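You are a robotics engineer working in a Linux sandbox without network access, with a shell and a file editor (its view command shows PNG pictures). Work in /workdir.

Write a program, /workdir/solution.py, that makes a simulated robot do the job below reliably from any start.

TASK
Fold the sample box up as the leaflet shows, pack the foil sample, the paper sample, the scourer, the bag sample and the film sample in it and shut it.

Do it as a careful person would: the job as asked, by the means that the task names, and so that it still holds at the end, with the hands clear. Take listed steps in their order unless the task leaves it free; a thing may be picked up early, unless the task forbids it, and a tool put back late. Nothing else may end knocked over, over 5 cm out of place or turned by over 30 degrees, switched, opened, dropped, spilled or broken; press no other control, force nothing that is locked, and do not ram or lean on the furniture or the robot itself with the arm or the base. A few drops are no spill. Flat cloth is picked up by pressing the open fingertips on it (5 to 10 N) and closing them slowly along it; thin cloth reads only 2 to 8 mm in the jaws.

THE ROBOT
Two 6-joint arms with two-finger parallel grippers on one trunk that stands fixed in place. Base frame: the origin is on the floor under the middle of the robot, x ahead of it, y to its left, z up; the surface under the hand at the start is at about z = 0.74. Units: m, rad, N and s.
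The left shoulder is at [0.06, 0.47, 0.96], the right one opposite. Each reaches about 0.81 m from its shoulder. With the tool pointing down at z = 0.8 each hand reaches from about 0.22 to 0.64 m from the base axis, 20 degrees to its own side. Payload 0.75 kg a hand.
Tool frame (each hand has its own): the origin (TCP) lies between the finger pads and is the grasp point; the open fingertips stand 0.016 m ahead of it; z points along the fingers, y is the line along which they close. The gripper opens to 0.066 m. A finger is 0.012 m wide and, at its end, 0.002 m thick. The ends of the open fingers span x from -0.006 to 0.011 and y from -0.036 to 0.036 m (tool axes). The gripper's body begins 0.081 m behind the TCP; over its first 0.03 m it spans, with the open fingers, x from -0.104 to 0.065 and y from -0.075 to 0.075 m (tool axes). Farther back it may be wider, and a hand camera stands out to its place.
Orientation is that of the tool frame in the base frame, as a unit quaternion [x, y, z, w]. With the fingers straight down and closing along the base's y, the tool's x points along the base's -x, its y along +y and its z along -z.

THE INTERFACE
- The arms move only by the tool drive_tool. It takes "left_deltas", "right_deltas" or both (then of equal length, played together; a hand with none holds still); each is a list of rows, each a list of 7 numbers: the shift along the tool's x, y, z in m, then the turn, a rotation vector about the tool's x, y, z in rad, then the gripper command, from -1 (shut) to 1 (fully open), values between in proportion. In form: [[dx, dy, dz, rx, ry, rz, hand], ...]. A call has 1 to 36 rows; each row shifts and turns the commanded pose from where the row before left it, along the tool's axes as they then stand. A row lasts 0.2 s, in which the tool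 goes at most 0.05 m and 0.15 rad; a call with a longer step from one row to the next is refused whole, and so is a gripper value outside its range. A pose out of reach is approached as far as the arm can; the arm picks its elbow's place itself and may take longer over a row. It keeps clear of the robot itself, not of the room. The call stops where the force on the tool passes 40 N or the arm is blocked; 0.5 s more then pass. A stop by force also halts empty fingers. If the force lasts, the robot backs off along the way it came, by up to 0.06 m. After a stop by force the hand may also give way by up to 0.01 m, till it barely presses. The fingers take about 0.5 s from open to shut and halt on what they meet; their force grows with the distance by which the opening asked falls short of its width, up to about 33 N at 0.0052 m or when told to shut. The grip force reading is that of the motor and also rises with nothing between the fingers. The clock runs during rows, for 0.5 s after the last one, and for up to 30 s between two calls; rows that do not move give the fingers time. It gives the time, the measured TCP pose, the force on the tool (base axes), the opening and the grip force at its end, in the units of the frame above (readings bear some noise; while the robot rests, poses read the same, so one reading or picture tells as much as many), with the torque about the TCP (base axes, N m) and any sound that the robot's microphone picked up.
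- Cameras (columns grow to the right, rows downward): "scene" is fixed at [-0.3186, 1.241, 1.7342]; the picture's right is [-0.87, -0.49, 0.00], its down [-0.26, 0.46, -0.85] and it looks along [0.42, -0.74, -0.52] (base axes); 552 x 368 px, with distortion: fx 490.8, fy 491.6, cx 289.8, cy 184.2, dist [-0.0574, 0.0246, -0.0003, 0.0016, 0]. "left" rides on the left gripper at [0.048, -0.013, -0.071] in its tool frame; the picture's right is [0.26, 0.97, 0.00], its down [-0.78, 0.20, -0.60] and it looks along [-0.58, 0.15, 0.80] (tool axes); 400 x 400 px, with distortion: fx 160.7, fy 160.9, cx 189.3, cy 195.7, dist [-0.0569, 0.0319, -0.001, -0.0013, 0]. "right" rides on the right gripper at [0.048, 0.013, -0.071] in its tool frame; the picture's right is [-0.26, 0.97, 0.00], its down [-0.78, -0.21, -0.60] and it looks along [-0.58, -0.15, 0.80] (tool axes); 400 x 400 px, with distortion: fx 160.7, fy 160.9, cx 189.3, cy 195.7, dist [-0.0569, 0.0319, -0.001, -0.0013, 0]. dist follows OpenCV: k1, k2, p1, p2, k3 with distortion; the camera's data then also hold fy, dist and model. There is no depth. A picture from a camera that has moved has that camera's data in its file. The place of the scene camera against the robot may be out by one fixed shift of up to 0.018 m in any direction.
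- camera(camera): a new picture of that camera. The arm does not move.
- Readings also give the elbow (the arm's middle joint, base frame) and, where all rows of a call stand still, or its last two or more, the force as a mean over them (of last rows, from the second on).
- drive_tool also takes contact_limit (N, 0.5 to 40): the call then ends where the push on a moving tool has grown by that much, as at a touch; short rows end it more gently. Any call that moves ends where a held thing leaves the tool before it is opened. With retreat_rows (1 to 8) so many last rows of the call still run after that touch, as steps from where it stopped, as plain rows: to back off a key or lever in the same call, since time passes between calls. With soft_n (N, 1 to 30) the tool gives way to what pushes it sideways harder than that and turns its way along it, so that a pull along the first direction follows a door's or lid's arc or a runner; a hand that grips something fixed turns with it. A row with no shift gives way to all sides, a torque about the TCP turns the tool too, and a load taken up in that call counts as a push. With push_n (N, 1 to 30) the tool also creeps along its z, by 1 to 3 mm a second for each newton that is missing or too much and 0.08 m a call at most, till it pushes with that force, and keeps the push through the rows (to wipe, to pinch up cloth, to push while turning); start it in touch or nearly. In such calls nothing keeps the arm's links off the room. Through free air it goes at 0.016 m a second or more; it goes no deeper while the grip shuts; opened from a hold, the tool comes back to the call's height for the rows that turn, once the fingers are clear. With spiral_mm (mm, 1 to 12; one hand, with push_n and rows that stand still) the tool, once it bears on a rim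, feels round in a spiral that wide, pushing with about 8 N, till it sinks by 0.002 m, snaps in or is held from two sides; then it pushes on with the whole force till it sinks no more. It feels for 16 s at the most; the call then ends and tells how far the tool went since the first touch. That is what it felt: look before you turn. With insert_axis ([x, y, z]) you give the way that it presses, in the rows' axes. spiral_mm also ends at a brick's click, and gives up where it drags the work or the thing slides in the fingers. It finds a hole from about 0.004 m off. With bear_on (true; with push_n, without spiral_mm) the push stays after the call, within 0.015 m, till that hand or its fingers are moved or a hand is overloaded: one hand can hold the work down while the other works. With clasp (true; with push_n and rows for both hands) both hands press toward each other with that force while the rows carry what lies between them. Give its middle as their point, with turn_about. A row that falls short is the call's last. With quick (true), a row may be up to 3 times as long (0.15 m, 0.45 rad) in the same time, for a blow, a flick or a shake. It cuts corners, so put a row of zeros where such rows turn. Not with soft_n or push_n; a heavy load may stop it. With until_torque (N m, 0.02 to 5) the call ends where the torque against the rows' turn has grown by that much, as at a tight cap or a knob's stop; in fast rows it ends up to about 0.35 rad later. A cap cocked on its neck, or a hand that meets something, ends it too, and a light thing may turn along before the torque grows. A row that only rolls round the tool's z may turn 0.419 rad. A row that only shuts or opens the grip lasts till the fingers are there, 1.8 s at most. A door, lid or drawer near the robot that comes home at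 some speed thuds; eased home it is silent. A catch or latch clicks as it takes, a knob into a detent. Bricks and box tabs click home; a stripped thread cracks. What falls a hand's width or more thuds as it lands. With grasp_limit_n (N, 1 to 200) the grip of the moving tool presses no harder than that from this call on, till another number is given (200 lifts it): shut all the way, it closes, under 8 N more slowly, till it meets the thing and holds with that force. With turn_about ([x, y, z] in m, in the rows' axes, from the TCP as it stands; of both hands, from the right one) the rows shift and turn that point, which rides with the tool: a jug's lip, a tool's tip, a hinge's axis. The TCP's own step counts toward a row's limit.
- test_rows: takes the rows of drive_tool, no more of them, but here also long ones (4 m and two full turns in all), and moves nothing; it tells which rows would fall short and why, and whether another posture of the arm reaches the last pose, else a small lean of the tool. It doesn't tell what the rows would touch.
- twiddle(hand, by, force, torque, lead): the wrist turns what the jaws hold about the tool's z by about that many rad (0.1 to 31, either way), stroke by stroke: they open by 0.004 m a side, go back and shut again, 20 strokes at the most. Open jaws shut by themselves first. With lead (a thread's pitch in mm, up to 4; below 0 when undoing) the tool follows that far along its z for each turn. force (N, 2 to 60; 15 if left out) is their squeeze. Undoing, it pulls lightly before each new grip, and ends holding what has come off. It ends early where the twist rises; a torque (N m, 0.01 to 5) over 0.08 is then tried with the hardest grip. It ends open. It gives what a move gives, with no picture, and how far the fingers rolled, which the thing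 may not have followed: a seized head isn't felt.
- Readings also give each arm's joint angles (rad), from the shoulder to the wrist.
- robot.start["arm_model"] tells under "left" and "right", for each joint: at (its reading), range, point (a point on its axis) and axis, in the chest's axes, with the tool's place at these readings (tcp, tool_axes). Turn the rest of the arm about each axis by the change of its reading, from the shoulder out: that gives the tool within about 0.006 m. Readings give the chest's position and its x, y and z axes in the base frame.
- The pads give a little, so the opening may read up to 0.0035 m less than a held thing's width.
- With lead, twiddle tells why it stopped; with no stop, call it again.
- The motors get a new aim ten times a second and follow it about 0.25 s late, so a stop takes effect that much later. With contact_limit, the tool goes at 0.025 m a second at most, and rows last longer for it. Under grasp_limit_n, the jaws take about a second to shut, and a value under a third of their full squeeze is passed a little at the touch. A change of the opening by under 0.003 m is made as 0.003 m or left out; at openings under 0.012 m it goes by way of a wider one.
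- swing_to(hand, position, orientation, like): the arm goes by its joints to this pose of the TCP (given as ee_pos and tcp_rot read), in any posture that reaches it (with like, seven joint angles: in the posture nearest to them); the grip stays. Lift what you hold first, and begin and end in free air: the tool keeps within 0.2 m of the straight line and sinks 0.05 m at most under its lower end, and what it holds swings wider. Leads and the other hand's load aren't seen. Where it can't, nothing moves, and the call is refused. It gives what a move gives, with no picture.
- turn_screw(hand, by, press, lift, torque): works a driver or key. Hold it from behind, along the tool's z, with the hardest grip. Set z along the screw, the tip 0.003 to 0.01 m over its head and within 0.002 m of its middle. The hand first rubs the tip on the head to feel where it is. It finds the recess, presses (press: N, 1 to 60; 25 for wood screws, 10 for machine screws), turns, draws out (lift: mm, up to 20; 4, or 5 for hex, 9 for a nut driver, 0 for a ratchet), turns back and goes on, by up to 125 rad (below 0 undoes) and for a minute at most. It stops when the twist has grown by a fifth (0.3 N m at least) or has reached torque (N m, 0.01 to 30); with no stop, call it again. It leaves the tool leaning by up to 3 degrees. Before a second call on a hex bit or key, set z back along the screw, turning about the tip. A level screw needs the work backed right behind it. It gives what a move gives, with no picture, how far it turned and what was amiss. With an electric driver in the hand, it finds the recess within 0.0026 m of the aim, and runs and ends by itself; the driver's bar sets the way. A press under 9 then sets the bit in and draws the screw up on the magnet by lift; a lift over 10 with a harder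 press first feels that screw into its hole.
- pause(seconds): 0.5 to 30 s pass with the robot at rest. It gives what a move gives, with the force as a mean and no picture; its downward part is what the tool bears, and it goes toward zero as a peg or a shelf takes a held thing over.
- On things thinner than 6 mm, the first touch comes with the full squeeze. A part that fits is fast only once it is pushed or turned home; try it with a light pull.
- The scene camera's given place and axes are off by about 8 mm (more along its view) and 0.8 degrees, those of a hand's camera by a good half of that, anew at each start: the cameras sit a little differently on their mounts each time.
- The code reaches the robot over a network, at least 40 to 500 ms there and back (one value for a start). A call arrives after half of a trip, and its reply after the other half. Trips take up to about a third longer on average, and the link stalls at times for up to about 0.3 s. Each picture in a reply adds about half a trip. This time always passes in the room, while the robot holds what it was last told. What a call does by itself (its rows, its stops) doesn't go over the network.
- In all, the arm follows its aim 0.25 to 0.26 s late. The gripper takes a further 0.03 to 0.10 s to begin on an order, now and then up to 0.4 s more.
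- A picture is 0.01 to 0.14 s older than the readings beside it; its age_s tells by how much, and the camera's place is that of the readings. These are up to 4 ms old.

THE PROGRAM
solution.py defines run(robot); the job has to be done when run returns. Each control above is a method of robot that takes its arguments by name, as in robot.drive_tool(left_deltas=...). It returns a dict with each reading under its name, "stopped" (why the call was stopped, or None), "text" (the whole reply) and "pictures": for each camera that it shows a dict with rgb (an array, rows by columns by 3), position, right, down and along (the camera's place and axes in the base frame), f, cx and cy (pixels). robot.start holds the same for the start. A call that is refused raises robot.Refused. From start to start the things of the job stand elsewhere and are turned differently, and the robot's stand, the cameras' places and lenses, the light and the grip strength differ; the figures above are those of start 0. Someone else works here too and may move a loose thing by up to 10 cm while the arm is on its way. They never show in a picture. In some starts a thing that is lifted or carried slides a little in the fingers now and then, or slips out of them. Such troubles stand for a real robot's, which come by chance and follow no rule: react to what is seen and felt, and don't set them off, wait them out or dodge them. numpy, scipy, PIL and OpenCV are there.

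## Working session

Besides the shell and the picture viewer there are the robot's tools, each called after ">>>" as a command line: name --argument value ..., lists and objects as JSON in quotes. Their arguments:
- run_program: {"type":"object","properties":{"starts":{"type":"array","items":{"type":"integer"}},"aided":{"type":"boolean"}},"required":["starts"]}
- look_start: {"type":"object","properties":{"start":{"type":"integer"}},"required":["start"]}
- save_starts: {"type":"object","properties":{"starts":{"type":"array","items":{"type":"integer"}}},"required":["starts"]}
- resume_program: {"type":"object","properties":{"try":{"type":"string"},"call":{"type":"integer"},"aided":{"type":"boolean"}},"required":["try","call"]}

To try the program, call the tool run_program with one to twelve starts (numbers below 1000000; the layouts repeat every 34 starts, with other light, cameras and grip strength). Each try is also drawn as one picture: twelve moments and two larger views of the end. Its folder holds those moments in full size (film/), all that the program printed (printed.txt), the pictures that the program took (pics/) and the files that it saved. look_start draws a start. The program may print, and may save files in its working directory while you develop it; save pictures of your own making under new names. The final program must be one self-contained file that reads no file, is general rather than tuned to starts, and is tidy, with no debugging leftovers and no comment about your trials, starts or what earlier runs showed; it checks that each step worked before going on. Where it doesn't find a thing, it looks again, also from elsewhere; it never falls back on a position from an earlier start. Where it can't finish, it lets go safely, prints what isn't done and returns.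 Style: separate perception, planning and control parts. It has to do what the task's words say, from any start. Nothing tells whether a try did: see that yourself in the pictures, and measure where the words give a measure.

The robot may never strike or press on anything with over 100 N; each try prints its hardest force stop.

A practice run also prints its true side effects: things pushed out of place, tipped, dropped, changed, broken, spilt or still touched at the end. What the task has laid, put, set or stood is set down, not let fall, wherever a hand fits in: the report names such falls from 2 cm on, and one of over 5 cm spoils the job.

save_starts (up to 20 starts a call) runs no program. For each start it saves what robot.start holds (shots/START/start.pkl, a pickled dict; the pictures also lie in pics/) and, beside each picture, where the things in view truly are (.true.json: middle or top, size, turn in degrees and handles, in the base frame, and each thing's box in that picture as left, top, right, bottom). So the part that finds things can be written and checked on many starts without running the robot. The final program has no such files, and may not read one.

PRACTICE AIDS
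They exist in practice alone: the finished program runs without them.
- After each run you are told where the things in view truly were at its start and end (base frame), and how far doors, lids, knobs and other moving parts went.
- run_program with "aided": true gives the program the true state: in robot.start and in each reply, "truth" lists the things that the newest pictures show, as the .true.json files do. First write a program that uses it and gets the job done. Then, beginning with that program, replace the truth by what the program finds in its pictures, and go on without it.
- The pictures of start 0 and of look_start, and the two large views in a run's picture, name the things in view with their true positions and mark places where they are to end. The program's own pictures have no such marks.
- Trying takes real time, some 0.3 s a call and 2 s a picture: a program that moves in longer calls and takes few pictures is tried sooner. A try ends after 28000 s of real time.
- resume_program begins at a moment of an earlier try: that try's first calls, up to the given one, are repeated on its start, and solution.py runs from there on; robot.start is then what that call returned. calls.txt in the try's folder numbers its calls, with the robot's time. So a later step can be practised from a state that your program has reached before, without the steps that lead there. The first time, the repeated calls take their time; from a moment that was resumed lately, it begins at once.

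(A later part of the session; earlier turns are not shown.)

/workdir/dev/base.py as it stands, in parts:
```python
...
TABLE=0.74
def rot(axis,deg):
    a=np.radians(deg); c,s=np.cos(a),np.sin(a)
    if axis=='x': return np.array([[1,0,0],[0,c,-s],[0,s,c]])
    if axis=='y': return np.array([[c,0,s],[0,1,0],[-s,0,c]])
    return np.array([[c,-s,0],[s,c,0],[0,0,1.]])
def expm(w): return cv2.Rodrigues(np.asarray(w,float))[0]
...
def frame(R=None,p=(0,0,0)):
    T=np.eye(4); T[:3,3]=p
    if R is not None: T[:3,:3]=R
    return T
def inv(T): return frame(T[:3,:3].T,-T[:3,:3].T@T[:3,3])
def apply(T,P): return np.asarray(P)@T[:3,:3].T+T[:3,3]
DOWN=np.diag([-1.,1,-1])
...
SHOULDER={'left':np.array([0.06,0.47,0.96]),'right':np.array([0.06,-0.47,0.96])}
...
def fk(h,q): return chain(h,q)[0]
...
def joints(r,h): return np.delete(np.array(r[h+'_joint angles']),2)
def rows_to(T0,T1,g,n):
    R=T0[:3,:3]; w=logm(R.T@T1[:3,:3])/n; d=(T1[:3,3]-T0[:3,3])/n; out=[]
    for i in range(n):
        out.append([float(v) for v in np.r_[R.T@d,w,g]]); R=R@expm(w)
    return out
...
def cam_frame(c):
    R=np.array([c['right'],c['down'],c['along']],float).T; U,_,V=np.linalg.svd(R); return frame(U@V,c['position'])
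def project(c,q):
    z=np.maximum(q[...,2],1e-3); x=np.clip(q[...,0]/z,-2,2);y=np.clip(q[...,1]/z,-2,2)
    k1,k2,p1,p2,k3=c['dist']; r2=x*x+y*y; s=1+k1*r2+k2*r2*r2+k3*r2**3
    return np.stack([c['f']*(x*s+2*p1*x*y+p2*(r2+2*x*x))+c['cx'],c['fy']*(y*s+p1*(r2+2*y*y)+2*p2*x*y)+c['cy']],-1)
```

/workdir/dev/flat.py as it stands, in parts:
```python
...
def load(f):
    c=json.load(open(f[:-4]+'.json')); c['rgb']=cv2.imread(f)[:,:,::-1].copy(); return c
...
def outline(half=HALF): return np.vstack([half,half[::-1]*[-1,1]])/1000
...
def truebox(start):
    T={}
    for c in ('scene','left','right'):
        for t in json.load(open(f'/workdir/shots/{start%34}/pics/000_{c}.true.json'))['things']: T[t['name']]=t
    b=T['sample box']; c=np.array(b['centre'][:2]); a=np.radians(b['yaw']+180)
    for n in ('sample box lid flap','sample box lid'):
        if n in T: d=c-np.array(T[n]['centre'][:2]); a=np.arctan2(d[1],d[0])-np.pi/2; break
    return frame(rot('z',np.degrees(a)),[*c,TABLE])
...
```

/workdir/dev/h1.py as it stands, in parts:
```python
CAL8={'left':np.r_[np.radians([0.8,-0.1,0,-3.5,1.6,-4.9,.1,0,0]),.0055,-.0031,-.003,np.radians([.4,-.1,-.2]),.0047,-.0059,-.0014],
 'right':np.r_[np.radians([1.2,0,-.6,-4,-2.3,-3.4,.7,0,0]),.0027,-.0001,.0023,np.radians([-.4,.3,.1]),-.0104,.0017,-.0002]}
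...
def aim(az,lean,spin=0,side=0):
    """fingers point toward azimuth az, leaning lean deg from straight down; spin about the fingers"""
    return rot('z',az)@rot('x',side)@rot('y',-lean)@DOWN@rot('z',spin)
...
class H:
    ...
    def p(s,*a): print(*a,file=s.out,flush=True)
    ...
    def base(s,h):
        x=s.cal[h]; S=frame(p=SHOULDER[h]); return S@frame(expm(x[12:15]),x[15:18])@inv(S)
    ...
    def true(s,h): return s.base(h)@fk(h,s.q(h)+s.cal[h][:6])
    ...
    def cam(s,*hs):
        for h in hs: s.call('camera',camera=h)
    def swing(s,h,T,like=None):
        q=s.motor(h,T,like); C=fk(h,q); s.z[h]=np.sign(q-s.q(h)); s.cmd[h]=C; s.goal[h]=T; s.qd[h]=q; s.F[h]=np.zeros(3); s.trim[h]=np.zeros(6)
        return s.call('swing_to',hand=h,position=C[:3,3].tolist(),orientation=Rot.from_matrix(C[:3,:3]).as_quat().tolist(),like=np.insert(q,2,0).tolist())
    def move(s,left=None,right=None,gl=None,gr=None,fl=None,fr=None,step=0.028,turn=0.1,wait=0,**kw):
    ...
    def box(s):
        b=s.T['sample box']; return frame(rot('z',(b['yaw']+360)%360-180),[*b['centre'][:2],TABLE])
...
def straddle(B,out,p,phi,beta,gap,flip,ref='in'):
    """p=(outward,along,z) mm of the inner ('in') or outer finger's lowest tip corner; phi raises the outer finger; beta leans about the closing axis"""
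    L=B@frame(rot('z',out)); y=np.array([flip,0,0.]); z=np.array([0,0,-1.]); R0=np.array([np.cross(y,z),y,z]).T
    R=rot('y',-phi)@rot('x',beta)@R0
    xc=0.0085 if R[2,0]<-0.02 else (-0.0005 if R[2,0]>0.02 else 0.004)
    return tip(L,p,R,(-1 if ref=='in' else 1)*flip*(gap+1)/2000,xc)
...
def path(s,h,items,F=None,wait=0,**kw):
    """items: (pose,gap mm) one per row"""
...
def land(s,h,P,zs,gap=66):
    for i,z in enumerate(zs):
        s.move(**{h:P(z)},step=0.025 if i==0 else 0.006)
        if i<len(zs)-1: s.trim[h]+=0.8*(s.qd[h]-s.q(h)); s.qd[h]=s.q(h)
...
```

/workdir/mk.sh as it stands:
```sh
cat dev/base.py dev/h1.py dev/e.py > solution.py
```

View /workdir/tmp/a.png

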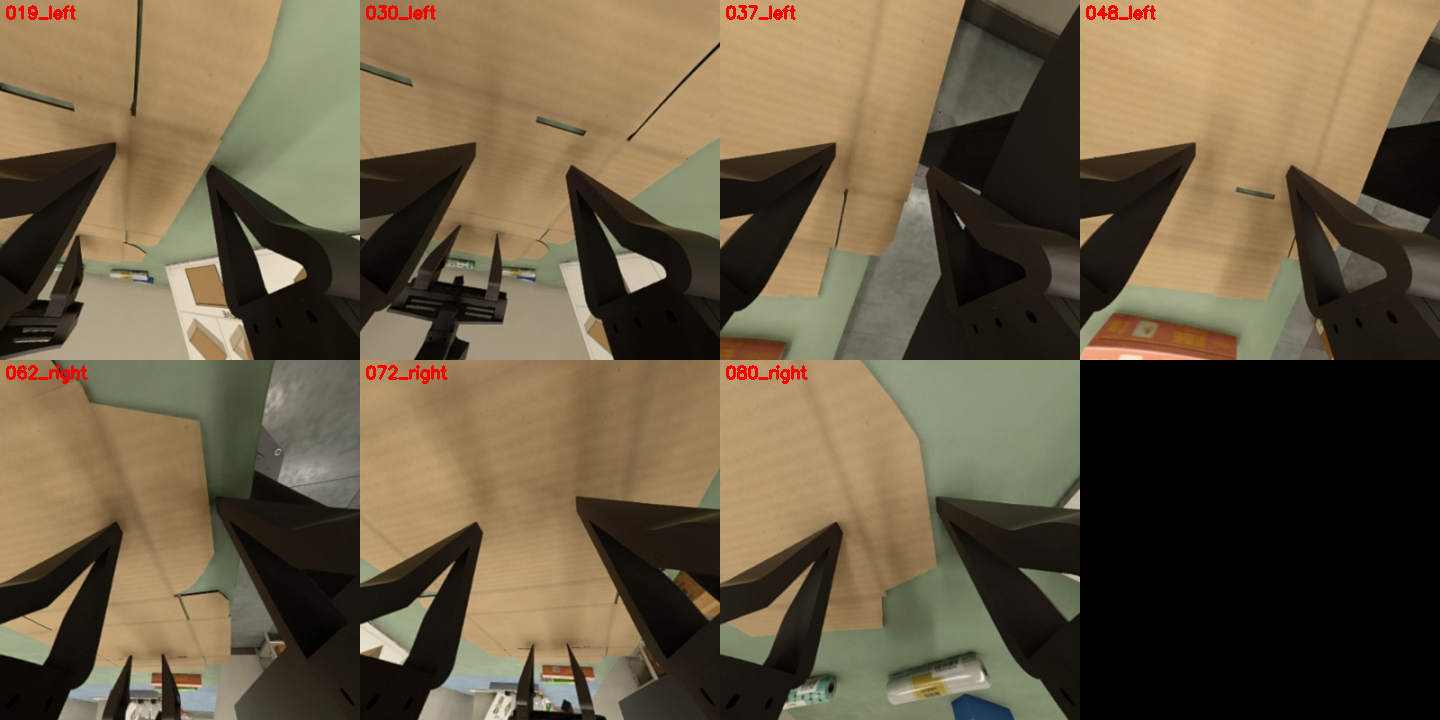

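```bash
cd /workdir && cat > tmp/t.py <<'E'
exec(open('/workdir/dev/base.py').read()); exec(open('/workdir/dev/h1.py').read())
import sys
run=sys.argv[1]; h=sys.argv[2]; ns=eval(sys.argv[3])
L=pickle.load(open(f'runs/{run}/log.pkl','rb')); x=CAL8[h]; S=frame(p=SHOULDER[h]); Bs=S@frame(expm(x[12:15]),x[15:18])@inv(S)
for name,k,r,st,n in L:
    if 'time' not in r or n not in ns: continue
    T=Bs@fk(h,joints(r,h)+x[:6]); g=r[h+'_finger_gap']/2+.0005
    b=st[7]['sample box']; B=frame(rot('z',(b['yaw']+360)%360-180),[*b['centre'][:2],TABLE])
    P=[min((apply(inv(B)@T,[a,b*g,.016])*1000 for a in (-.0005,.0085)),key=lambda p:p[2]) for b in (1,-1)]
    print(n,np.round(P[0],1),np.round(P[1],1),'gap %.1f gf %.1f'%(r[h+'_finger_gap']*1000,r[h+'_grasp_force']),np.round(r[h+'_ft_force']),'err',np.round((T-st[2][h])[:3,3]*1000,1),len(k.get(h+'_deltas',[])))
E
python3 tmp/t.py 018_start8 left 'range(13,20)'; python3 tmp/t.py 018_start8 right 'range(45,53)';python3 tmp/t.py 018_start8 right 'range(60,67)'; echo; python3 tmp/t.py 015_start8 right 'list(range(6,12))+list(range(23,28))'
```

```text
13 [168.4  61.2  27.7] [101.5  63.   29.8] gap 65.9 gf 0.1 [ 6. -5.  5.] err [-0.6 -0.6 -0.3] 4
14 [168.1  61.9   9.6] [101.2  62.6  11.7] gap 65.9 gf 0.1 [ 5. -4.  4.] err [-0.7 -0.4 -0.3] 5
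15 [168.7  62.3   0.6] [101.8  63.6   2.7] gap 65.9 gf 0.1 [-22.  15.   7.] err [-0.3  0.3 -0.4] 3
17 [169.5  62.2   0.8] [102.7  63.5   2.1] gap 65.9 gf 0.1 [ 4. -8. 15.] err [ 0.4  0.1 -0.6] 1
18 [165.1  66.3   2.4] [105.8  68.3   2.8] gap 58.3 gf 7.8 [ 25. -17.   2.] err [0.9 4.2 0.4] 5
19 [126.5  71.6  15.1] [112.2  71.4   5.5] gap 16.2 gf 0.1 [ 3. -1. -1.] err [ -7.6   7.6 -10.5] 7
45 [-160.  -242.8   78.3] [ -93.1 -242.9   78.9] gap 65.9 gf 0.1 [ 9.  9. -5.] err [ -1.6  -2.1 -10.4] 0
46 [-157.8 -239.    27.7] [ -91.  -238.6   29.6] gap 65.9 gf 0.1 [3. 3. 6.] err [-0.1  1.7 -0.3] 4
47 [-157.8 -242.9    9.7] [ -90.9 -243.3   11.5] gap 65.9 gf 0.0 [0. 0. 6.] err [ 0.3 -2.6 -0.4] 5
48 [-157.  -247.6    2.4] [ -90.1 -247.6    4.7] gap 65.9 gf 0.0 [-6. -7.  7.] err [0.6 1.9 1.6] 3
50 [-157.2 -247.6    0.6] [ -90.3 -247.4    3.2] gap 65.9 gf 0.1 [-3. -3. 12.] err [ 0.3  2.  -0.1] 1
51 [-152.5 -248.6    0.5] [ -91.  -248.     2.9] gap 60.5 gf 6.1 [-10.  -6.  14.] err [-0.2  1.2 -0.4] 5
52 [-124.6 -244.2   24.9] [ -92.6 -243.2    3.9] gap 37.3 gf 0.1 [-11.  -0.  12.] err [ 5.7 -1.3 -5.5] 7
60 [ 157.4 -245.2   26.9] [  90.5 -245.2   29.3] gap 65.9 gf 0.2 [4. 3. 4.] err [-0.4 -0.3 -0.9] 4
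61 [ 157.8 -244.7    8.9] [  90.9 -244.6   10.8] gap 65.9 gf 0.0 [4. 1. 5.] err [-0.1  0.3 -1.2] 5
62 [ 155.2 -245.3    0.4] [  88.4 -245.3    3. ] gap 65.9 gf 0.0 [-11.  -5.   5.] err [-2.4 -0.5 -0.3] 3
64 [ 156.1 -245.3    1.1] [  89.2 -245.9    3. ] gap 65.9 gf 0.2 [10.  8. 20.] err [-1.7 -0.4  0.1] 1
65 [ 150.  -247.6    1.9] [  93.1 -248.8    2.7] gap 55.9 gf 2.8 [8. 6. 2.] err [-0.3 -2.7  0.3] 5
66 [ 118.1 -236.5   20.5] [  97.5 -236.2    6.7] gap 23.8 gf 0.1 [ 8.  6. -7.] err [-7.1  7.3 -6.5] 8

6 [-154.8 -249.9   -0.1] [ -87.9 -249.8    3.1] gap 65.9 gf 0.0 [ 2.  3. 11.] err [ 0.1 -0.3 -0.1] 3
7 [-154.5 -241.    -0.1] [ -87.9 -241.     3.1] gap 65.6 gf 0.1 [ 0.  1. 21.] err [ 0.2 -0.5 -0.1] 2
8 [-152.4 -239.5    0. ] [ -89.3 -239.3    2.8] gap 62.1 gf 8.4 [-14.  -7.  18.] err [-1.9  0.1 -0.2] 7
10 [-151.9 -240.9    7.4] [ -89.3 -240.5    2.4] gap 61.8 gf 7.4 [-15.  -5.  19.] err [-2.4 -0.1 -0.8] 2
11 [-150.3 -241.    12.8] [ -88.5 -240.5    2.9] gap 61.6 gf 5.8 [-16.  -7.  18.] err [-0.6 -0.  -0.6] 2
23 [  -0.2 -296.3    2.7] [   0.2 -363.1    0. ] gap 65.9 gf 0.1 [-4. -2. 11.] err [-4.4  0.7 -0.2] 3
24 [  -0.1 -296.5    2.4] [   0.6 -363.4   -0.1] gap 65.9 gf 0.0 [ 0.  0. 22.] err [-4.2  0.5 -0.4] 2
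25 [  -0.7 -296.5    2.7] [   0.1 -360.3    0.1] gap 62.9 gf 7.0 [-11.  -2.  19.] err [-3.8  0.4 -0.2] 7
27 [   1.9 -296.6    2.8] [   3.  -349.6   30.7] gap 58.9 gf 6.9 [-12. -14.  21.] err [-4.4  1.4 -1.7] 7
```

```bash
cd /workdir && python3 - <<'E'
import sys; sys.path.insert(0,'dev')
from flat import *
for st in range(34):
    B=truebox(st); T={}
    for c in ('scene','left','right'):
        for t in json.load(open(f'/workdir/shots/{st}/pics/000_{c}.true.json'))['things']: T[t['name']]=t
    P=apply(B,np.c_[outline(),0*outline()[:,0]])
    print(st,B[:2,3],round(np.degrees(np.arctan2(B[1,0],B[0,0]))),'x %.2f..%.2f'%(P[:,0].min(),P[:,0].max()),' '.join('%s(%.0f,%.0f,%.0f)'%(n[:3],*(np.array(T[n]['centre'][:2])*100),T[n]['yaw']%180) for n in ('foil sample','paper sample','scourer','bag sample','film sample') if n in T))
E
```

```text
0 [0.411 0.006] 24 x 0.21..0.67 foi(56,27,87) pap(35,37,146) sco(46,-53,67) bag(34,-40,0) fil(50,-40,166)
1 [0.373 0.047] 14 x 0.18..0.59 foi(33,34,95) pap(59,30,155) sco(30,-51,119) bag(26,-37,13) fil(44,-40,162)
2 [0.392 0.086] -17 x 0.16..0.58 foi(50,39,111) pap(68,30,80) sco(60,-47,143) bag(42,-30,14) fil(58,-35,24)
3 [ 0.34  -0.067] -8 x 0.15..0.52 foi(30,27,126) pap(64,22,155) sco(48,-57,58) bag(28,-48,163) fil(52,-48,176)
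4 [0.425 0.038] 10 x 0.24..0.63 foi(40,37,134) pap(65,37,109) sco(50,-46,108) bag(34,-40,145) fil(53,-35,2)
5 [0.42  0.037] -8 x 0.23..0.60 foi(32,34,8) pap(50,36,148) sco(40,-51,54) bag(28,-42,145) fil(54,-35,24)
6 [ 0.42  -0.022] -9 x 0.23..0.60 foi(39,27,108) pap(54,34,48) sco(48,-54,127) bag(37,-42,10) fil(56,-41,13)
7 [0.383 0.061] -13 x 0.17..0.57 foi(42,37,95) pap(56,31,82) sco(54,-56,17) bag(35,-34,14) fil(50,-40,7)
8 [0.435 0.021] 1 x 0.27..0.60 foi(35,30,175) pap(37,39,17) sco(62,-52,153) bag(34,-47,20) fil(55,-41,32)
9 [0.411 0.014] -30 x 0.13..0.62 foi(36,32,128) pap(70,25,61) sco(42,-50,69) bag(34,-37,3) fil(52,-39,21)
10 [0.441 0.032] 4 x 0.27..0.61 foi(37,31,165) pap(55,29,143) sco(40,-51,163) bag(34,-37,178) fil(52,-39,6)
11 [0.398 0.075] -5 x 0.22..0.57 foi(37,40,176) pap(63,31,149) sco(33,-44,122) bag(34,-33,178) fil(55,-34,11)
12 [0.381 0.021] -2 x 0.21..0.55 foi(41,36,35) pap(60,33,33) sco(44,-55,145) bag(33,-40,164) fil(51,-36,31)
13 [0.394 0.005] -29 x 0.12..0.60 foi(40,36,93) pap(55,28,72) sco(61,-44,56) bag(41,-34,40) fil(57,-33,22)
14 [ 0.349 -0.032] 19 x 0.15..0.59 foi(66,22,69) pap(40,40,152) sco(44,-46,99) bag(28,-41,157) fil(61,-38,26)
15 [ 0.39  -0.017] 8 x 0.21..0.58 foi(36,28,112) pap(54,27,82) sco(43,-54,11) bag(28,-50,28) fil(60,-44,9)
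16 [0.402 0.037] -10 x 0.20..0.58 foi(36,35,157) pap(65,30,67) sco(50,-54,25) bag(32,-41,6) fil(53,-40,144)
17 [0.409 0.051] 3 x 0.24..0.58 foi(38,31,171) pap(47,43,5) sco(44,-51,67) bag(32,-36,2) fil(51,-37,20)
18 [0.4   0.028] 8 x 0.22..0.59 foi(33,43,132) pap(47,32,123) sco(42,-41,155) bag(27,-34,35) fil(58,-33,19)
19 [0.33  0.053] -7 x 0.14..0.51 foi(29,39,173) pap(54,34,29) sco(41,-48,160) bag(28,-37,16) fil(50,-35,12)
20 [0.405 0.01 ] -3 x 0.24..0.57 foi(33,37,72) pap(50,33,51) sco(66,-30,33) bag(34,-38,179) fil(50,-41,35)
21 [0.377 0.08 ] -12 x 0.17..0.56 foi(52,33,9) pap(33,39,147) sco(45,-49,41) bag(39,-33,179) fil(56,-29,16)
22 [0.37  0.008] -2 x 0.20..0.54 foi(37,32,147) pap(68,37,0) sco(33,-50,41) bag(32,-42,2) fil(55,-40,21)
23 [0.456 0.043] -17 x 0.23..0.65 foi(32,35,160) pap(64,38,120) sco(44,-54,138) bag(34,-43,147) fil(50,-41,176)
24 [0.418 0.033] -34 x 0.13..0.63 foi(34,44,160) pap(51,29,160) sco(59,-38,179) bag(39,-38,159) fil(54,-30,176)
25 [ 0.354 -0.045] 3 x 0.18..0.52 foi(31,24,141) pap(63,21,166) sco(40,-56,7) bag(32,-44,1) fil(52,-45,7)
26 [0.401 0.017] -1 x 0.24..0.57 foi(35,32,83) pap(67,30,61) sco(39,-50,120) bag(41,-38,167) fil(58,-37,24)
27 [ 0.424 -0.045] -5 x 0.25..0.60 foi(34,29,175) pap(67,24,141) sco(40,-56,27) bag(34,-48,177) fil(51,-46,159)
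28 [0.464 0.006] 6 x 0.29..0.64 foi(38,44,38) pap(64,26,57) sco(39,-56,47) bag(34,-36,154) fil(51,-40,9)
29 [0.396 0.052] -19 x 0.16..0.59 foi(37,41,163) pap(54,33,127) sco(29,-49,73) bag(38,-36,171) fil(56,-38,18)
30 [0.402 0.035] 2 x 0.23..0.57 foi(29,37,133) pap(45,40,17) sco(51,-51,65) bag(29,-39,149) fil(57,-34,13)
31 [0.391 0.066] 14 x 0.20..0.61 foi(39,41,75) pap(61,36,22) sco(58,-43,177) bag(32,-40,178) fil(66,-33,14)
32 [0.448 0.053] -5 x 0.27..0.62 foi(29,33,67) pap(42,42,57) bag(28,-37,6) fil(49,-35,4)
33 [0.447 0.021] 7 x 0.27..0.63 foi(50,42,102) pap(44,30,17) sco(57,-51,81) bag(32,-39,11) fil(59,-40,174)
```

```bash
cd /workdir && python3 - <<'E'
import cv2,numpy as np,sys
sys.path.insert(0,'dev')
from flat import *
ims=[]
for st in (9,19,3,24,14,8):
    c=load(f'shots/{st}/pics/000_scene.png'); C=cam_frame(c)
    p=project(c,apply(inv(C),[0.3,0,0.74])); im=c['rgb'][:,:,::-1]
    M=np.float32([[2,0,240-2*p[0]],[0,2,200-2*p[1]]]); o=cv2.warpAffine(im,M,(480,400),flags=cv2.INTER_CUBIC)
    for x,col in ((0.2,(0,0,255)),(0.1,(255,0,0))):
        for y in np.arange(-.5,.51,.05):
            q=project(c,apply(inv(C),[x,y,0.74])); cv2.circle(o,(int(240+2*(q[0]-p[0])),int(200+2*(q[1]-p[1]))),1,col,-1)
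    cv2.putText(o,str(st),(5,20),0,0.7,(0,0,255),2); ims.append(o)
cv2.imwrite('tmp/a.png',np.vstack([np.hstack(ims[:3]),np.hstack(ims[3:])]))
E
```

```text
(no output)
```

View /workdir/tmp/a.png

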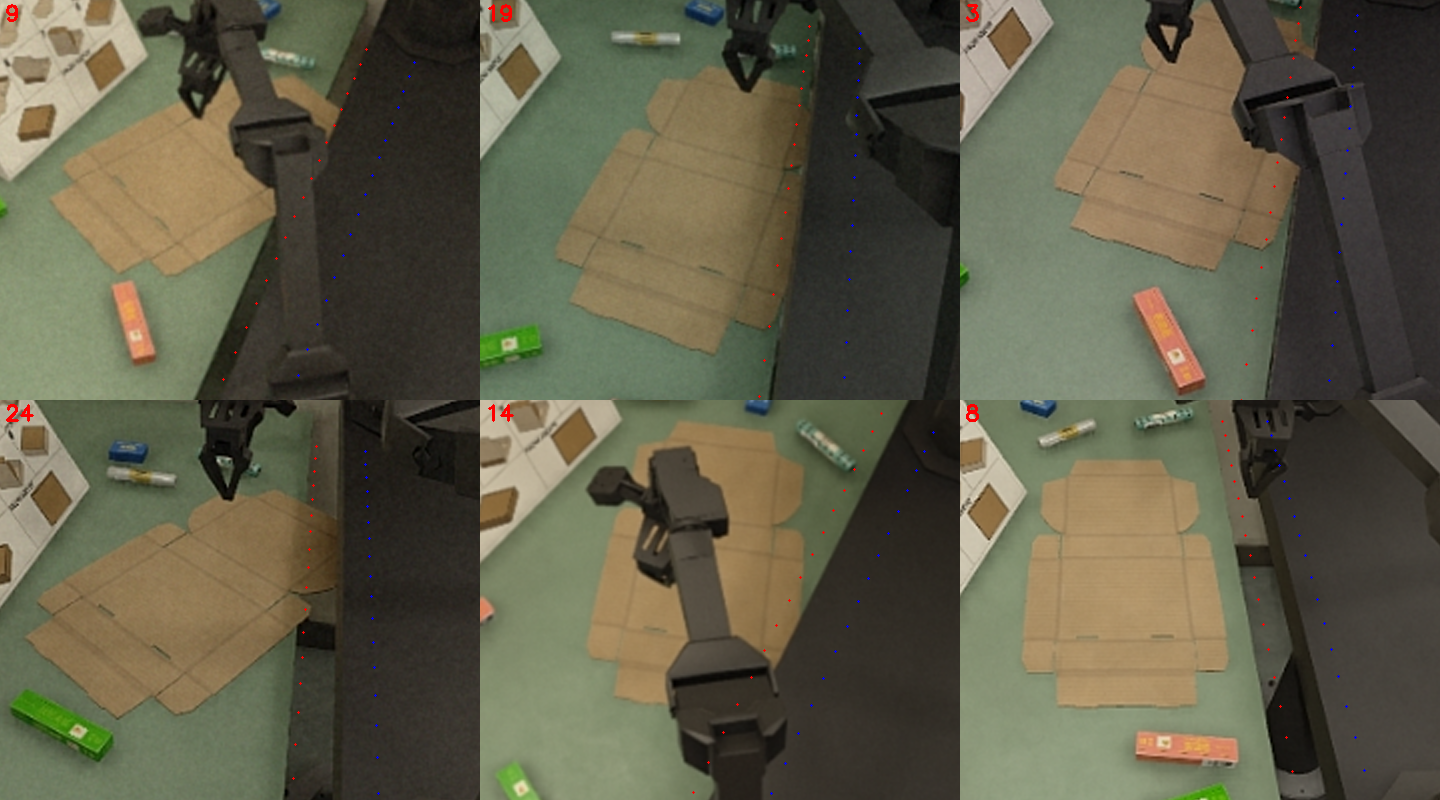

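```bash
cd /workdir && cat > dev/e.py <<'E'
def exp(s):
    h='left'; B=frame(p=[0,0,.74])
    def test(T):
        T0=frame(p=[0.15,0,0.02])@T; c=s.cmd[h]
        rows=rows_to(c,T0,1,1)+rows_to(T0,T,1,1)
        r=s.robot.test_rows(left_deltas=rows); return r['text']
    first=True
    for name,R in (('x+',rot('z',90)@DOWN),('x-',rot('z',-90)@DOWN),('y cam near',DOWN),('x+ lean 15 in',rot('y',15)@rot('z',90)@DOWN),('x+ beta25',rot('x',-25)@rot('z',90)@DOWN)):
        for y,z in ((0.10,0.756),(0.10,0.82),(0.10,0.88),(0.25,0.756)):
            if y>0.2 and name!='x+': continue
            lo,hi=0.10,0.36
            for i in range(6):
                x=(lo+hi)/2; t=test(frame(R,[x,y,z]))
                if first: s.p(t); first=False
                if 'body' in t or 'short' in t and 'no row' not in t.lower(): lo=x; last=t
                else: hi=x
            s.p(name,y,z,'%.3f'%hi,last[:0])
    s.p(last)
E
sh mk.sh
```

```text
(no output)
```

>>> run_program --starts '[8]' --aided true

```text
start 8: the program ran to its end; ended at 24 s after 96 calls; force stops 0; side effects: none; picture: runs/019_start8/film.png
truly, at the start (base frame, m): sample box middle [0.435, 0.021, 0.741], turned -179.0 degrees; foil sample middle [0.352, 0.297, 0.751], turned -5.0 degrees; sample box inside top [0.435, 0.019, 0.743], turned -179.0 degrees; paper sample middle [0.37, 0.386, 0.751], turned -163.0 degrees; scourer middle [0.618, -0.522, 0.751], turned 153.0 degrees; bag sample middle [0.338, -0.469, 0.753], turned 20.0 degrees; film sample middle [0.549, -0.414, 0.753], turned 32.0 degrees; sample box lid flap middle [0.439, -0.315, 0.741], turned to 0.0 degrees (shut 90.0, open 0.0); sample box lid middle [0.437, -0.208, 0.741], turned to 0.0 degrees (shut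 90.0, open 0.0); sample box left lid wing middle [0.563, -0.21, 0.741], turned to 0.0 degrees (shut 90.0, open 0.0); sample box right lid wing middle [0.311, -0.213, 0.741], turned to 0.0 degrees (shut 90.0, open 0.0); sample box right side middle [0.298, 0.019, 0.741], turned to 0.0 degrees (shut 90.0, open 0.0); sample box right front ear middle [0.297, 0.134, 0.741], turned to -0.0 degrees (shut 90.0, open 0.0); sample box back wall middle [0.436, -0.096, 0.741], turned to -0.0 degrees (shut 90.0, open 0.0); sample box front wall middle [0.433, 0.137, 0.741], turned to -0.0 degrees (shut 90.0, open 0.0); sample box right back ear middle [0.3, -0.096, 0.741], turned to 0.0 degrees (shut 90.0, open 0.0)
truly, at the end (base frame, m): sample box middle [0.435, 0.021, 0.741], turned -179.0 degrees; foil sample middle [0.352, 0.297, 0.751], turned -5.0 degrees; sample box inside top [0.435, 0.019, 0.743], turned -179.0 degrees; paper sample middle [0.37, 0.386, 0.751], turned -163.0 degrees; scourer middle [0.618, -0.522, 0.751], turned 153.0 degrees; bag sample middle [0.338, -0.469, 0.753], turned 20.0 degrees; film sample middle [0.549, -0.414, 0.753], turned 32.0 degrees; sample box lid flap middle [0.439, -0.315, 0.741], turned to 0.0 degrees (shut 90.0, open 0.0); sample box lid middle [0.437, -0.208, 0.741], turned to 0.0 degrees (shut 90.0, open 0.0); sample box left lid wing middle [0.563, -0.21, 0.741], turned to 0.0 degrees (shut 90.0, open 0.0); sample box right lid wing middle [0.311, -0.213, 0.741], turned to 0.0 degrees (shut 90.0, open 0.0); sample box right side middle [0.298, 0.019, 0.741], turned to 0.0 degrees (shut 90.0, open 0.0); sample box right front ear middle [0.297, 0.134, 0.741], turned to -0.0 degrees (shut 90.0, open 0.0); sample box back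 wall middle [0.436, -0.096, 0.741], turned to -0.0 degrees (shut 90.0, open 0.0); sample box front wall middle [0.433, 0.137, 0.741], turned to -0.0 degrees (shut 90.0, open 0.0); sample box right back ear middle [0.3, -0.096, 0.741], turned to 0.0 degrees (shut 90.0, open 0.0)
truly, parts that move: sample box lid flap turns from 90 (shut) to 0 (open) degrees: 0 at the start, 0 to 0 on the way, 0 at the end; sample box lid turns from 90 (shut) to 0 (open) degrees: 0 at the start, 0 to 0 on the way, 0 at the end; sample box left lid wing turns from 90 (shut) to 0 (open) degrees: 0 at the start, 0 to 0 on the way, 0 at the end; sample box right lid wing turns from 90 (shut) to 0 (open) degrees: 0 at the start, 0 to 0 on the way, 0 at the end; sample box right side turns from 90 (shut) to 0 (open) degrees: 0 at the start, 0 to 0 on the way, 0 at the end; sample box right front ear turns from 90 (shut) to 0 (open) degrees: -0 at the start, -0 to -0 on the way, -0 at the end; sample box back wall turns from 90 (shut) to 0 (open) degrees: -0 at the start, -0 to -0 on the way, -0 at the end; sample box front wall turns from 90 (shut) to 0 (open) degrees: -0 at the start, -0 to -0 on the way, -0 at the end
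```

```bash
cd /workdir && cat $(ls -d runs/* | tail -1)/out.txt
```

```text
left hand would fall short: row 2 (row 2: the arm would meet the robot's body; short by 0.005 m and 0.0 rad; no clear posture reaches the last pose from here; it does with the tool turned by [-0.192, 0.192, 0.0] rad about the base axes)
x+ 0.1 0.756 0.234 
x+ 0.1 0.82 0.218 
x+ 0.1 0.88 0.104 
x+ 0.25 0.756 0.246 
x- 0.1 0.756 0.234 
x- 0.1 0.82 0.218 
x- 0.1 0.88 0.104 
y cam near 0.1 0.756 0.230 
y cam near 0.1 0.82 0.189 
y cam near 0.1 0.88 0.104 
x+ lean 15 in 0.1 0.756 0.218 
x+ lean 15 in 0.1 0.82 0.214 
x+ lean 15 in 0.1 0.88 0.104 
x+ beta25 0.1 0.756 0.250 
x+ beta25 0.1 0.82 0.222 
x+ beta25 0.1 0.88 0.104 
left hand would fall short: row 2 (row 2: the arm would meet the robot's body; short by 0.003 m and 0.0 rad; no clear posture reaches the last pose from here; it does with the tool turned by [0.0, 0.227, -0.122] rad about the base axes)
```

```bash
cd /workdir && cat > dev/e.py <<'E'
def exp(s):
    s.cam('scene')
    s.swing('left',frame(aim(0,10,0),[0.40,0.30,1.0]))
    def zz(h,sg):
        T=s.true(h); g=s.r[h+'_finger_gap']/2
        return ' '.join('%4.1f'%min((apply(T,[a,b*g,.016])[2]-.74)*1000 for a in (-.0005,.0085)) for b in (sg,-sg))+' g%.1f/%.0f'%(g*2000,s.r[h+'_grasp_force'])
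    def lift(h,out,hinge,w,along,beta,flip,part,phi0,lim,shift,press=13,clear=4,first=False):
        B=s.box(); a=67-clear-w; s.trim[h]*=0
        def P(z,phi,gap): return straddle(B,out,[hinge-a,along,z],phi,beta,gap,flip)
        s.g[h]=1
        if first: s.swing(h,P(70,phi0,66)); s.cam(h)
        land(s,h,lambda z:P(z,phi0,66),(22,11,3))
        s.path(h,[(P(3,phi0,66),66)],[0,0,-press]); t='%s b%d lim%d phi%.1f sh%d: '%(part[:6],beta,lim,phi0,shift)+zz(h,flip)
        s.path(h,[(P(3,phi0,66-shift),53)],wait=1,grasp_limit_n=lim); t+=' | '+zz(h,flip)
        s.path(h,[(P(3,p,62),53) for p in (3,8)]); t+=' | '+zz(h,flip)+' a%.1f'%s.T[part]['now']
        s.path(h,[(P(3,p,62),53) for p in (3,-2)]); s.path(h,[(P(4,-2,66),66),(P(20,-2,66),66),(P(45,-2,66),66)],[0,0,0])
        s.p(t,'end %.1f'%s.T[part]['now'],np.round(apply(inv(B),s.box()[:3,3])[:2]*1000))
    sets=[(-2.2,8,4),(-2.2,8,0),(-1.2,8,0),(-3.2,8,0),(-2.2,11,0),(-1.2,11,-4),(-0.4,8,0)]
    for i,p in enumerate(sets): lift('right',180,104.4,48.3,245,0,1,'right lid wing',*p,first=i==0)
    for i,p in enumerate(sets): lift('right',0,104.4,48.3,-245,20,1,'left lid wing',*p,first=i==0)
    s.move(right=frame(p=[-.05,-.05,.15])@s.goal['right'])
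    for i,p in enumerate(sets): lift('left',180,109,55.4,-55,15,1,'right side',*p,first=i==0,clear=3.5)
E
sh mk.sh
```

```text
(no output)
```

>>> run_program --starts '[8]' --aided true

```text
start 8: the program ran to its end; ended at 291 s after 177 calls; force stops 0; side effects: none; picture: runs/020_start8/film.png
truly, at the start (base frame, m): sample box middle [0.435, 0.021, 0.741], turned -179.0 degrees; foil sample middle [0.352, 0.297, 0.751], turned -5.0 degrees; sample box inside top [0.435, 0.019, 0.743], turned -179.0 degrees; paper sample middle [0.37, 0.386, 0.751], turned -163.0 degrees; scourer middle [0.618, -0.522, 0.751], turned 153.0 degrees; bag sample middle [0.338, -0.469, 0.753], turned 20.0 degrees; film sample middle [0.549, -0.414, 0.753], turned 32.0 degrees; sample box lid flap middle [0.439, -0.315, 0.741], turned to 0.0 degrees (shut 90.0, open 0.0); sample box lid middle [0.437, -0.208, 0.741], turned to 0.0 degrees (shut 90.0, open 0.0); sample box left lid wing middle [0.563, -0.21, 0.741], turned to 0.0 degrees (shut 90.0, open 0.0); sample box right lid wing middle [0.311, -0.213, 0.741], turned to 0.0 degrees (shut 90.0, open 0.0); sample box right side middle [0.298, 0.019, 0.741], turned to 0.0 degrees (shut 90.0, open 0.0); sample box right front ear middle [0.297, 0.134, 0.741], turned to -0.0 degrees (shut 90.0, open 0.0); sample box back wall middle [0.436, -0.096, 0.741], turned to -0.0 degrees (shut 90.0, open 0.0); sample box front wall middle [0.433, 0.137, 0.741], turned to -0.0 degrees (shut 90.0, open 0.0); sample box right back ear middle [0.3, -0.096, 0.741], turned to 0.0 degrees (shut 90.0, open 0.0)
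truly, at the end (base frame, m): sample box middle [0.453, -0.021, 0.742], turned -179.0 degrees; foil sample middle [0.352, 0.297, 0.751], turned -5.0 degrees; sample box inside top [0.453, -0.023, 0.743], turned -179.0 degrees; paper sample middle [0.37, 0.386, 0.751], turned -163.0 degrees; scourer middle [0.618, -0.522, 0.751], turned 153.0 degrees; bag sample middle [0.338, -0.469, 0.753], turned 20.0 degrees; film sample middle [0.549, -0.414, 0.753], turned 32.0 degrees; sample box right front ear middle [0.314, 0.091, 0.742], turned to 0.1 degrees (shut 90.0, open 0.0); sample box right side middle [0.316, -0.024, 0.742], turned to -0.0 degrees (shut 90.0, open 0.0); sample box front wall middle [0.45, 0.095, 0.742], turned to 0.0 degrees (shut 90.0, open 0.0); sample box wall top middle [0.449, 0.126, 0.742], turned to 0.0 degrees (shut 90.0, open 0.0); sample box right back ear middle [0.319, -0.139, 0.742], turned to 0.1 degrees (shut 90.0, open 0.0); sample box inner wall middle [0.449, 0.157, 0.742], turned to 0.0 degrees (shut 90.0, open 0.0); sample box back wall middle [0.455, -0.138, 0.742], turned to -0.0 degrees (shut 90.0, open 0.0); sample box left lid wing middle [0.584, -0.25, 0.742], turned to 0.0 degrees (shut 90.0, open 0.0); sample box lid flap middle [0.46, -0.356, 0.742], turned to 0.1 degrees (shut 90.0, open 0.0)
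truly, parts that move: sample box lid flap turns from 90 (shut) to 0 (open) degrees: 0 at the start, 0 to 0.1 on the way, 0.1 at the end; sample box lid turns from 90 (shut) to 0 (open) degrees: 0 at the start, 0 to 0 on the way, -0 at the end; sample box left lid wing turns from 90 (shut) to 0 (open) degrees: 0 at the start, -0.1 to 1.2 on the way, 0 at the end; sample box right lid wing turns from 90 (shut) to 0 (open) degrees: 0 at the start, -0.1 to 14 on the way, 0 at the end; sample box right side turns from 90 (shut) to 0 (open) degrees: 0 at the start, 0 to 9.6 on the way, -0 at the end; sample box right front ear turns from 90 (shut) to 0 (open) degrees: -0 at the start, -0 to 0.1 on the way, 0.1 at the end; sample box back wall turns from 90 (shut) to 0 (open) degrees: -0 at the start, -0 to -0 on the way, -0 at the end; sample box front wall turns from 90 (shut) to 0 (open) degrees: -0 at the start, -0 to -0 on the way, 0 at the end
```

```bash
cd /workdir && cat $(ls -d runs/* | tail -1)/out.txt
```

```text
right  b0 lim8 phi-2.2 sh4:  0.5  3.0 g65.9/0 |  0.0  2.3 g62.9/7 | 10.8  2.9 g62.1/6 a13.2 end 0.7 [0. 0.]
right  b0 lim8 phi-2.2 sh0:  0.1  3.0 g65.6/0 |  0.1  3.0 g64.5/5 | 11.1  3.1 g63.7/7 a14.0 end 0.9 [ 1. -0.]
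right  b0 lim8 phi-1.2 sh0:  1.0  2.5 g65.6/0 |  0.9  2.7 g59.7/8 | 10.6  3.1 g59.1/6 a12.3 end 0.6 [ 0. -0.]
right  b0 lim8 phi-3.2 sh0: -0.1  4.0 g65.9/0 | -0.3  2.6 g55.9/8 |  9.7  3.3 g52.4/0 a0.4 end -0.0 [-3.  0.]
right  b0 lim11 phi-2.2 sh0: -0.0  2.6 g65.9/0 | -0.0  2.7 g59.7/9 | 10.7  2.9 g58.9/9 a13.2 end 0.9 [-1.  0.]
right  b0 lim11 phi-1.2 sh-4:  1.4  2.9 g65.1/0 |  1.1  2.6 g56.4/4 |  9.5  2.8 g51.6/0 a0.6 end -0.1 [-4. -1.]
right  b0 lim8 phi-0.4 sh0:  1.7  2.3 g64.8/0 |  2.3  3.1 g60.5/8 |  9.6  2.9 g54.0/0 a0.0 end -0.0 [-3. -1.]
left l b20 lim8 phi-2.2 sh4:  2.0  2.9 g65.9/0 |  2.5  3.1 g61.0/6 | 11.1  3.3 g52.7/0 a0.1 end -0.0 [ 5. -6.]
left l b20 lim8 phi-2.2 sh0:  1.7  3.0 g65.9/0 |  1.6  3.1 g62.4/8 | 11.1  3.0 g53.7/0 a0.9 end -0.0 [ 5. -7.]
left l b20 lim8 phi-1.2 sh0:  2.8  2.8 g65.6/0 |  2.6  2.7 g60.2/5 | 11.5  3.4 g52.1/0 a0.0 end -0.0 [ 5. -7.]
left l b20 lim8 phi-3.2 sh0: -0.0  2.6 g65.3/0 |  0.0  2.5 g61.8/7 | 10.6  3.2 g52.4/0 a0.5 end -0.0 [ 5. -6.]
left l b20 lim11 phi-2.2 sh0:  1.3  2.9 g65.9/0 |  0.8  2.4 g60.2/9 | 10.3  2.7 g52.4/0 a0.5 end -0.0 [ 5. -6.]
left l b20 lim11 phi-1.2 sh-4:  2.5  2.9 g65.9/0 |  1.4  2.5 g60.5/8 | 10.4  2.8 g52.7/0 a1.2 end -0.0 [ 6. -8.]
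left l b20 lim8 phi-0.4 sh0:  2.7  2.8 g65.9/0 |  2.6  2.9 g61.3/6 | 10.9  3.2 g53.7/0 a0.0 end -0.0 [ 5. -7.]
right  b15 lim8 phi-2.2 sh4: -0.7  2.2 g65.9/0 | -0.3  2.3 g61.3/5 |  8.8  2.3 g59.7/8 a8.8 end 0.0 [ 2. -1.]
right  b15 lim8 phi-2.2 sh0: -0.6  2.1 g65.6/0 | -0.9  1.8 g62.1/6 |  9.5  2.5 g61.0/7 a9.6 end 0.0 [ 1. -2.]
right  b15 lim8 phi-1.2 sh0: -0.8  1.5 g65.6/0 | -0.3  2.1 g62.9/7 |  8.4  2.7 g54.0/0 a0.2 end -0.0 [-7.  2.]
right  b15 lim8 phi-3.2 sh0:  0.3  4.0 g65.6/0 | -0.3  2.5 g54.5/3 |  7.5  1.9 g52.7/0 a0.4 end -0.0 [-2.  3.]
right  b15 lim11 phi-2.2 sh0:  0.6  3.6 g65.6/0 | -0.0  2.6 g56.4/10 |  7.4  1.8 g52.1/0 a0.5 end -0.0 [-2.  1.]
right  b15 lim11 phi-1.2 sh-4: -0.3  2.0 g65.9/0 |  0.7  2.9 g61.0/6 |  9.2  2.4 g57.2/12 a9.5 end 0.0 [ 4. -1.]
right  b15 lim8 phi-0.4 sh0:  1.3  3.0 g65.9/0 |  0.1  1.8 g60.2/6 |  8.6  3.0 g52.7/0 a0.4 end -0.0 [-6.  3.]
```

```bash
cd /workdir && cat > dev/e.py <<'E'
def exp(s):
    s.cam('scene')
    s.swing('left',frame(aim(0,10,0),[0.40,0.30,1.0]))
    def zz(h,sg):
        T=s.true(h); g=s.r[h+'_finger_gap']/2
        return '%4.1f/%.1f'%tuple(min((apply(T,[a,b*g,.016])[2]-.74)*1000 for a in (-.0005,.0085)) for b in (sg,-sg))+' g%.1f/%.0f'%(g*2000,s.r[h+'_grasp_force'])
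    def lift(h,out,hinge,w,along,beta,flip,part,phi0,lim,gap,bias,press=13,clear=4,first=False):
        B=s.box(); a=67-clear-w; s.trim[h]*=0
        def P(z,phi,gap): return straddle(B,out,[hinge-a,along,z],phi,beta,gap,flip)
        s.g[h]=1
        if first: s.swing(h,P(70,phi0,66)); s.cam(h)
        land(s,h,lambda z:P(z,phi0,66),(22,11,3))
        s.path(h,[(P(3,phi0,66),66)],[0,0,-press]); t='b%d lim%d gap%d bias%d: '%(beta,lim,gap,bias)+zz(h,flip)
        s.path(h,[(P(3,phi0,62),gap)],wait=4,grasp_limit_n=lim); t+=' | '+zz(h,flip)
        for p in (0,2,5):
            s.path(h,[(P(3,p-1,62-bias),gap),(P(3,p,62-bias),gap)]); t+=' | '+zz(h,flip)+' a%.1f'%s.T[part]['now']
            if s.r[h+'_finger_gap']<0.054: break
        else: s.path(h,[(P(3,p,62),gap) for p in (2,-2)])
        s.path(h,[(P(4,-2,66),66),(P(20,-2,66),66),(P(45,-2,66),66)],[0,0,0])
        s.p(t,np.round(apply(inv(B),s.box()[:3,3])[:2]*1000))
    sets=[(-3,6,0,0),(-3,4,0,0),(-3,6,52,0),(-3,6,0,8),(-3,3,0,4),(-3,9,0,4)]
    for i,p in enumerate(sets): lift('right',0,104.4,48.3,-245,20,1,'left lid wing',*p,first=i==0)
    for i,p in enumerate(sets[:4]): lift('right',0,104.4,48.3,-245,3,1,'left lid wing',*p)
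    s.move(right=frame(p=[-.05,-.05,.15])@s.goal['right'])
    for i,p in enumerate(sets): lift('left',180,109,55.4,-55,15,1,'right side',-1.8,*p[1:],first=i==0,clear=3.5)
E
sed -i 's/    s.cam(.scene.)$/    s.cam("scene"); hold(s,"left",(0,20),-90,15,0,F=10,swing=True); s.move(left=frame(p=[-0.045,0.0,0])@s.goal["left"],step=0.01); s.goal["left"]=s.true("left"); s.qd["left"]=s.q("left"); unhold(s,"left")/' dev/e.py; sh mk.sh
```

```text
(no output)
```

>>> run_program --starts '[8]' --aided true

```text
start 8: the program ran to its end; ended at 228 s after 170 calls; force stops 0; side effects: none; picture: runs/021_start8/film.png
truly, at the start (base frame, m): sample box middle [0.435, 0.021, 0.741], turned -179.0 degrees; foil sample middle [0.352, 0.297, 0.751], turned -5.0 degrees; sample box inside top [0.435, 0.019, 0.743], turned -179.0 degrees; paper sample middle [0.37, 0.386, 0.751], turned -163.0 degrees; scourer middle [0.618, -0.522, 0.751], turned 153.0 degrees; bag sample middle [0.338, -0.469, 0.753], turned 20.0 degrees; film sample middle [0.549, -0.414, 0.753], turned 32.0 degrees; sample box lid flap middle [0.439, -0.315, 0.741], turned to 0.0 degrees (shut 90.0, open 0.0); sample box lid middle [0.437, -0.208, 0.741], turned to 0.0 degrees (shut 90.0, open 0.0); sample box left lid wing middle [0.563, -0.21, 0.741], turned to 0.0 degrees (shut 90.0, open 0.0); sample box right lid wing middle [0.311, -0.213, 0.741], turned to 0.0 degrees (shut 90.0, open 0.0); sample box right side middle [0.298, 0.019, 0.741], turned to 0.0 degrees (shut 90.0, open 0.0); sample box right front ear middle [0.297, 0.134, 0.741], turned to -0.0 degrees (shut 90.0, open 0.0); sample box back wall middle [0.436, -0.096, 0.741], turned to -0.0 degrees (shut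 90.0, open 0.0); sample box front wall middle [0.433, 0.137, 0.741], turned to -0.0 degrees (shut 90.0, open 0.0); sample box right back ear middle [0.3, -0.096, 0.741], turned to 0.0 degrees (shut 90.0, open 0.0)
truly, at the end (base frame, m): sample box middle [0.397, -0.015, 0.742], turned 176.0 degrees; foil sample middle [0.352, 0.297, 0.751], turned -5.0 degrees; sample box inside top [0.397, -0.017, 0.743], turned 176.0 degrees; paper sample middle [0.37, 0.386, 0.751], turned -163.0 degrees; scourer middle [0.618, -0.522, 0.751], turned 153.0 degrees; bag sample middle [0.338, -0.469, 0.753], turned 20.0 degrees; film sample middle [0.549, -0.414, 0.753], turned 32.0 degrees; sample box right front ear middle [0.268, 0.108, 0.742], turned to 0.0 degrees (shut 90.0, open 0.0); sample box right side middle [0.26, -0.006, 0.742], turned to 0.1 degrees (shut 90.0, open 0.0); sample box front wall middle [0.404, 0.102, 0.742], turned to 0.0 degrees (shut 90.0, open 0.0); sample box wall top middle [0.406, 0.132, 0.742], turned to 0.0 degrees (shut 90.0, open 0.0); sample box right back ear middle [0.253, -0.121, 0.742], turned to 0.0 degrees (shut 90.0, open 0.0); sample box inner wall middle [0.408, 0.163, 0.742], turned to 0.0 degrees (shut 90.0, open 0.0); sample box left lid wing middle [0.508, -0.254, 0.742], turned to 0.0 degrees (shut 90.0, open 0.0); sample box back wall middle [0.389, -0.131, 0.741], turned to -0.0 degrees (shut 90.0, open 0.0); sample box lid flap middle [0.376, -0.35, 0.742], turned to 0.1 degrees (shut 90.0, open 0.0)
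truly, parts that move: sample box lid flap turns from 90 (shut) to 0 (open) degrees: 0 at the start, 0 to 0.1 on the way, 0.1 at the end; sample box lid turns from 90 (shut) to 0 (open) degrees: 0 at the start, 0 to 0 on the way, -0 at the end; sample box left lid wing turns from 90 (shut) to 0 (open) degrees: 0 at the start, -0.1 to 10.4 on the way, 0 at the end; sample box right lid wing turns from 90 (shut) to 0 (open) degrees: 0 at the start, 0 to 0 on the way, 0 at the end; sample box right side turns from 90 (shut) to 0 (open) degrees: 0 at the start, 0 to 7.3 on the way, 0.1 at the end; sample box right front ear turns from 90 (shut) to 0 (open) degrees: -0 at the start, -0 to -0 on the way, 0 at the end; sample box back wall turns from 90 (shut) to 0 (open) degrees: -0 at the start, -0 to -0 on the way, -0 at the end; sample box front wall turns from 90 (shut) to 0 (open) degrees: -0 at the start, -0 to -0 on the way, 0 at the end
```

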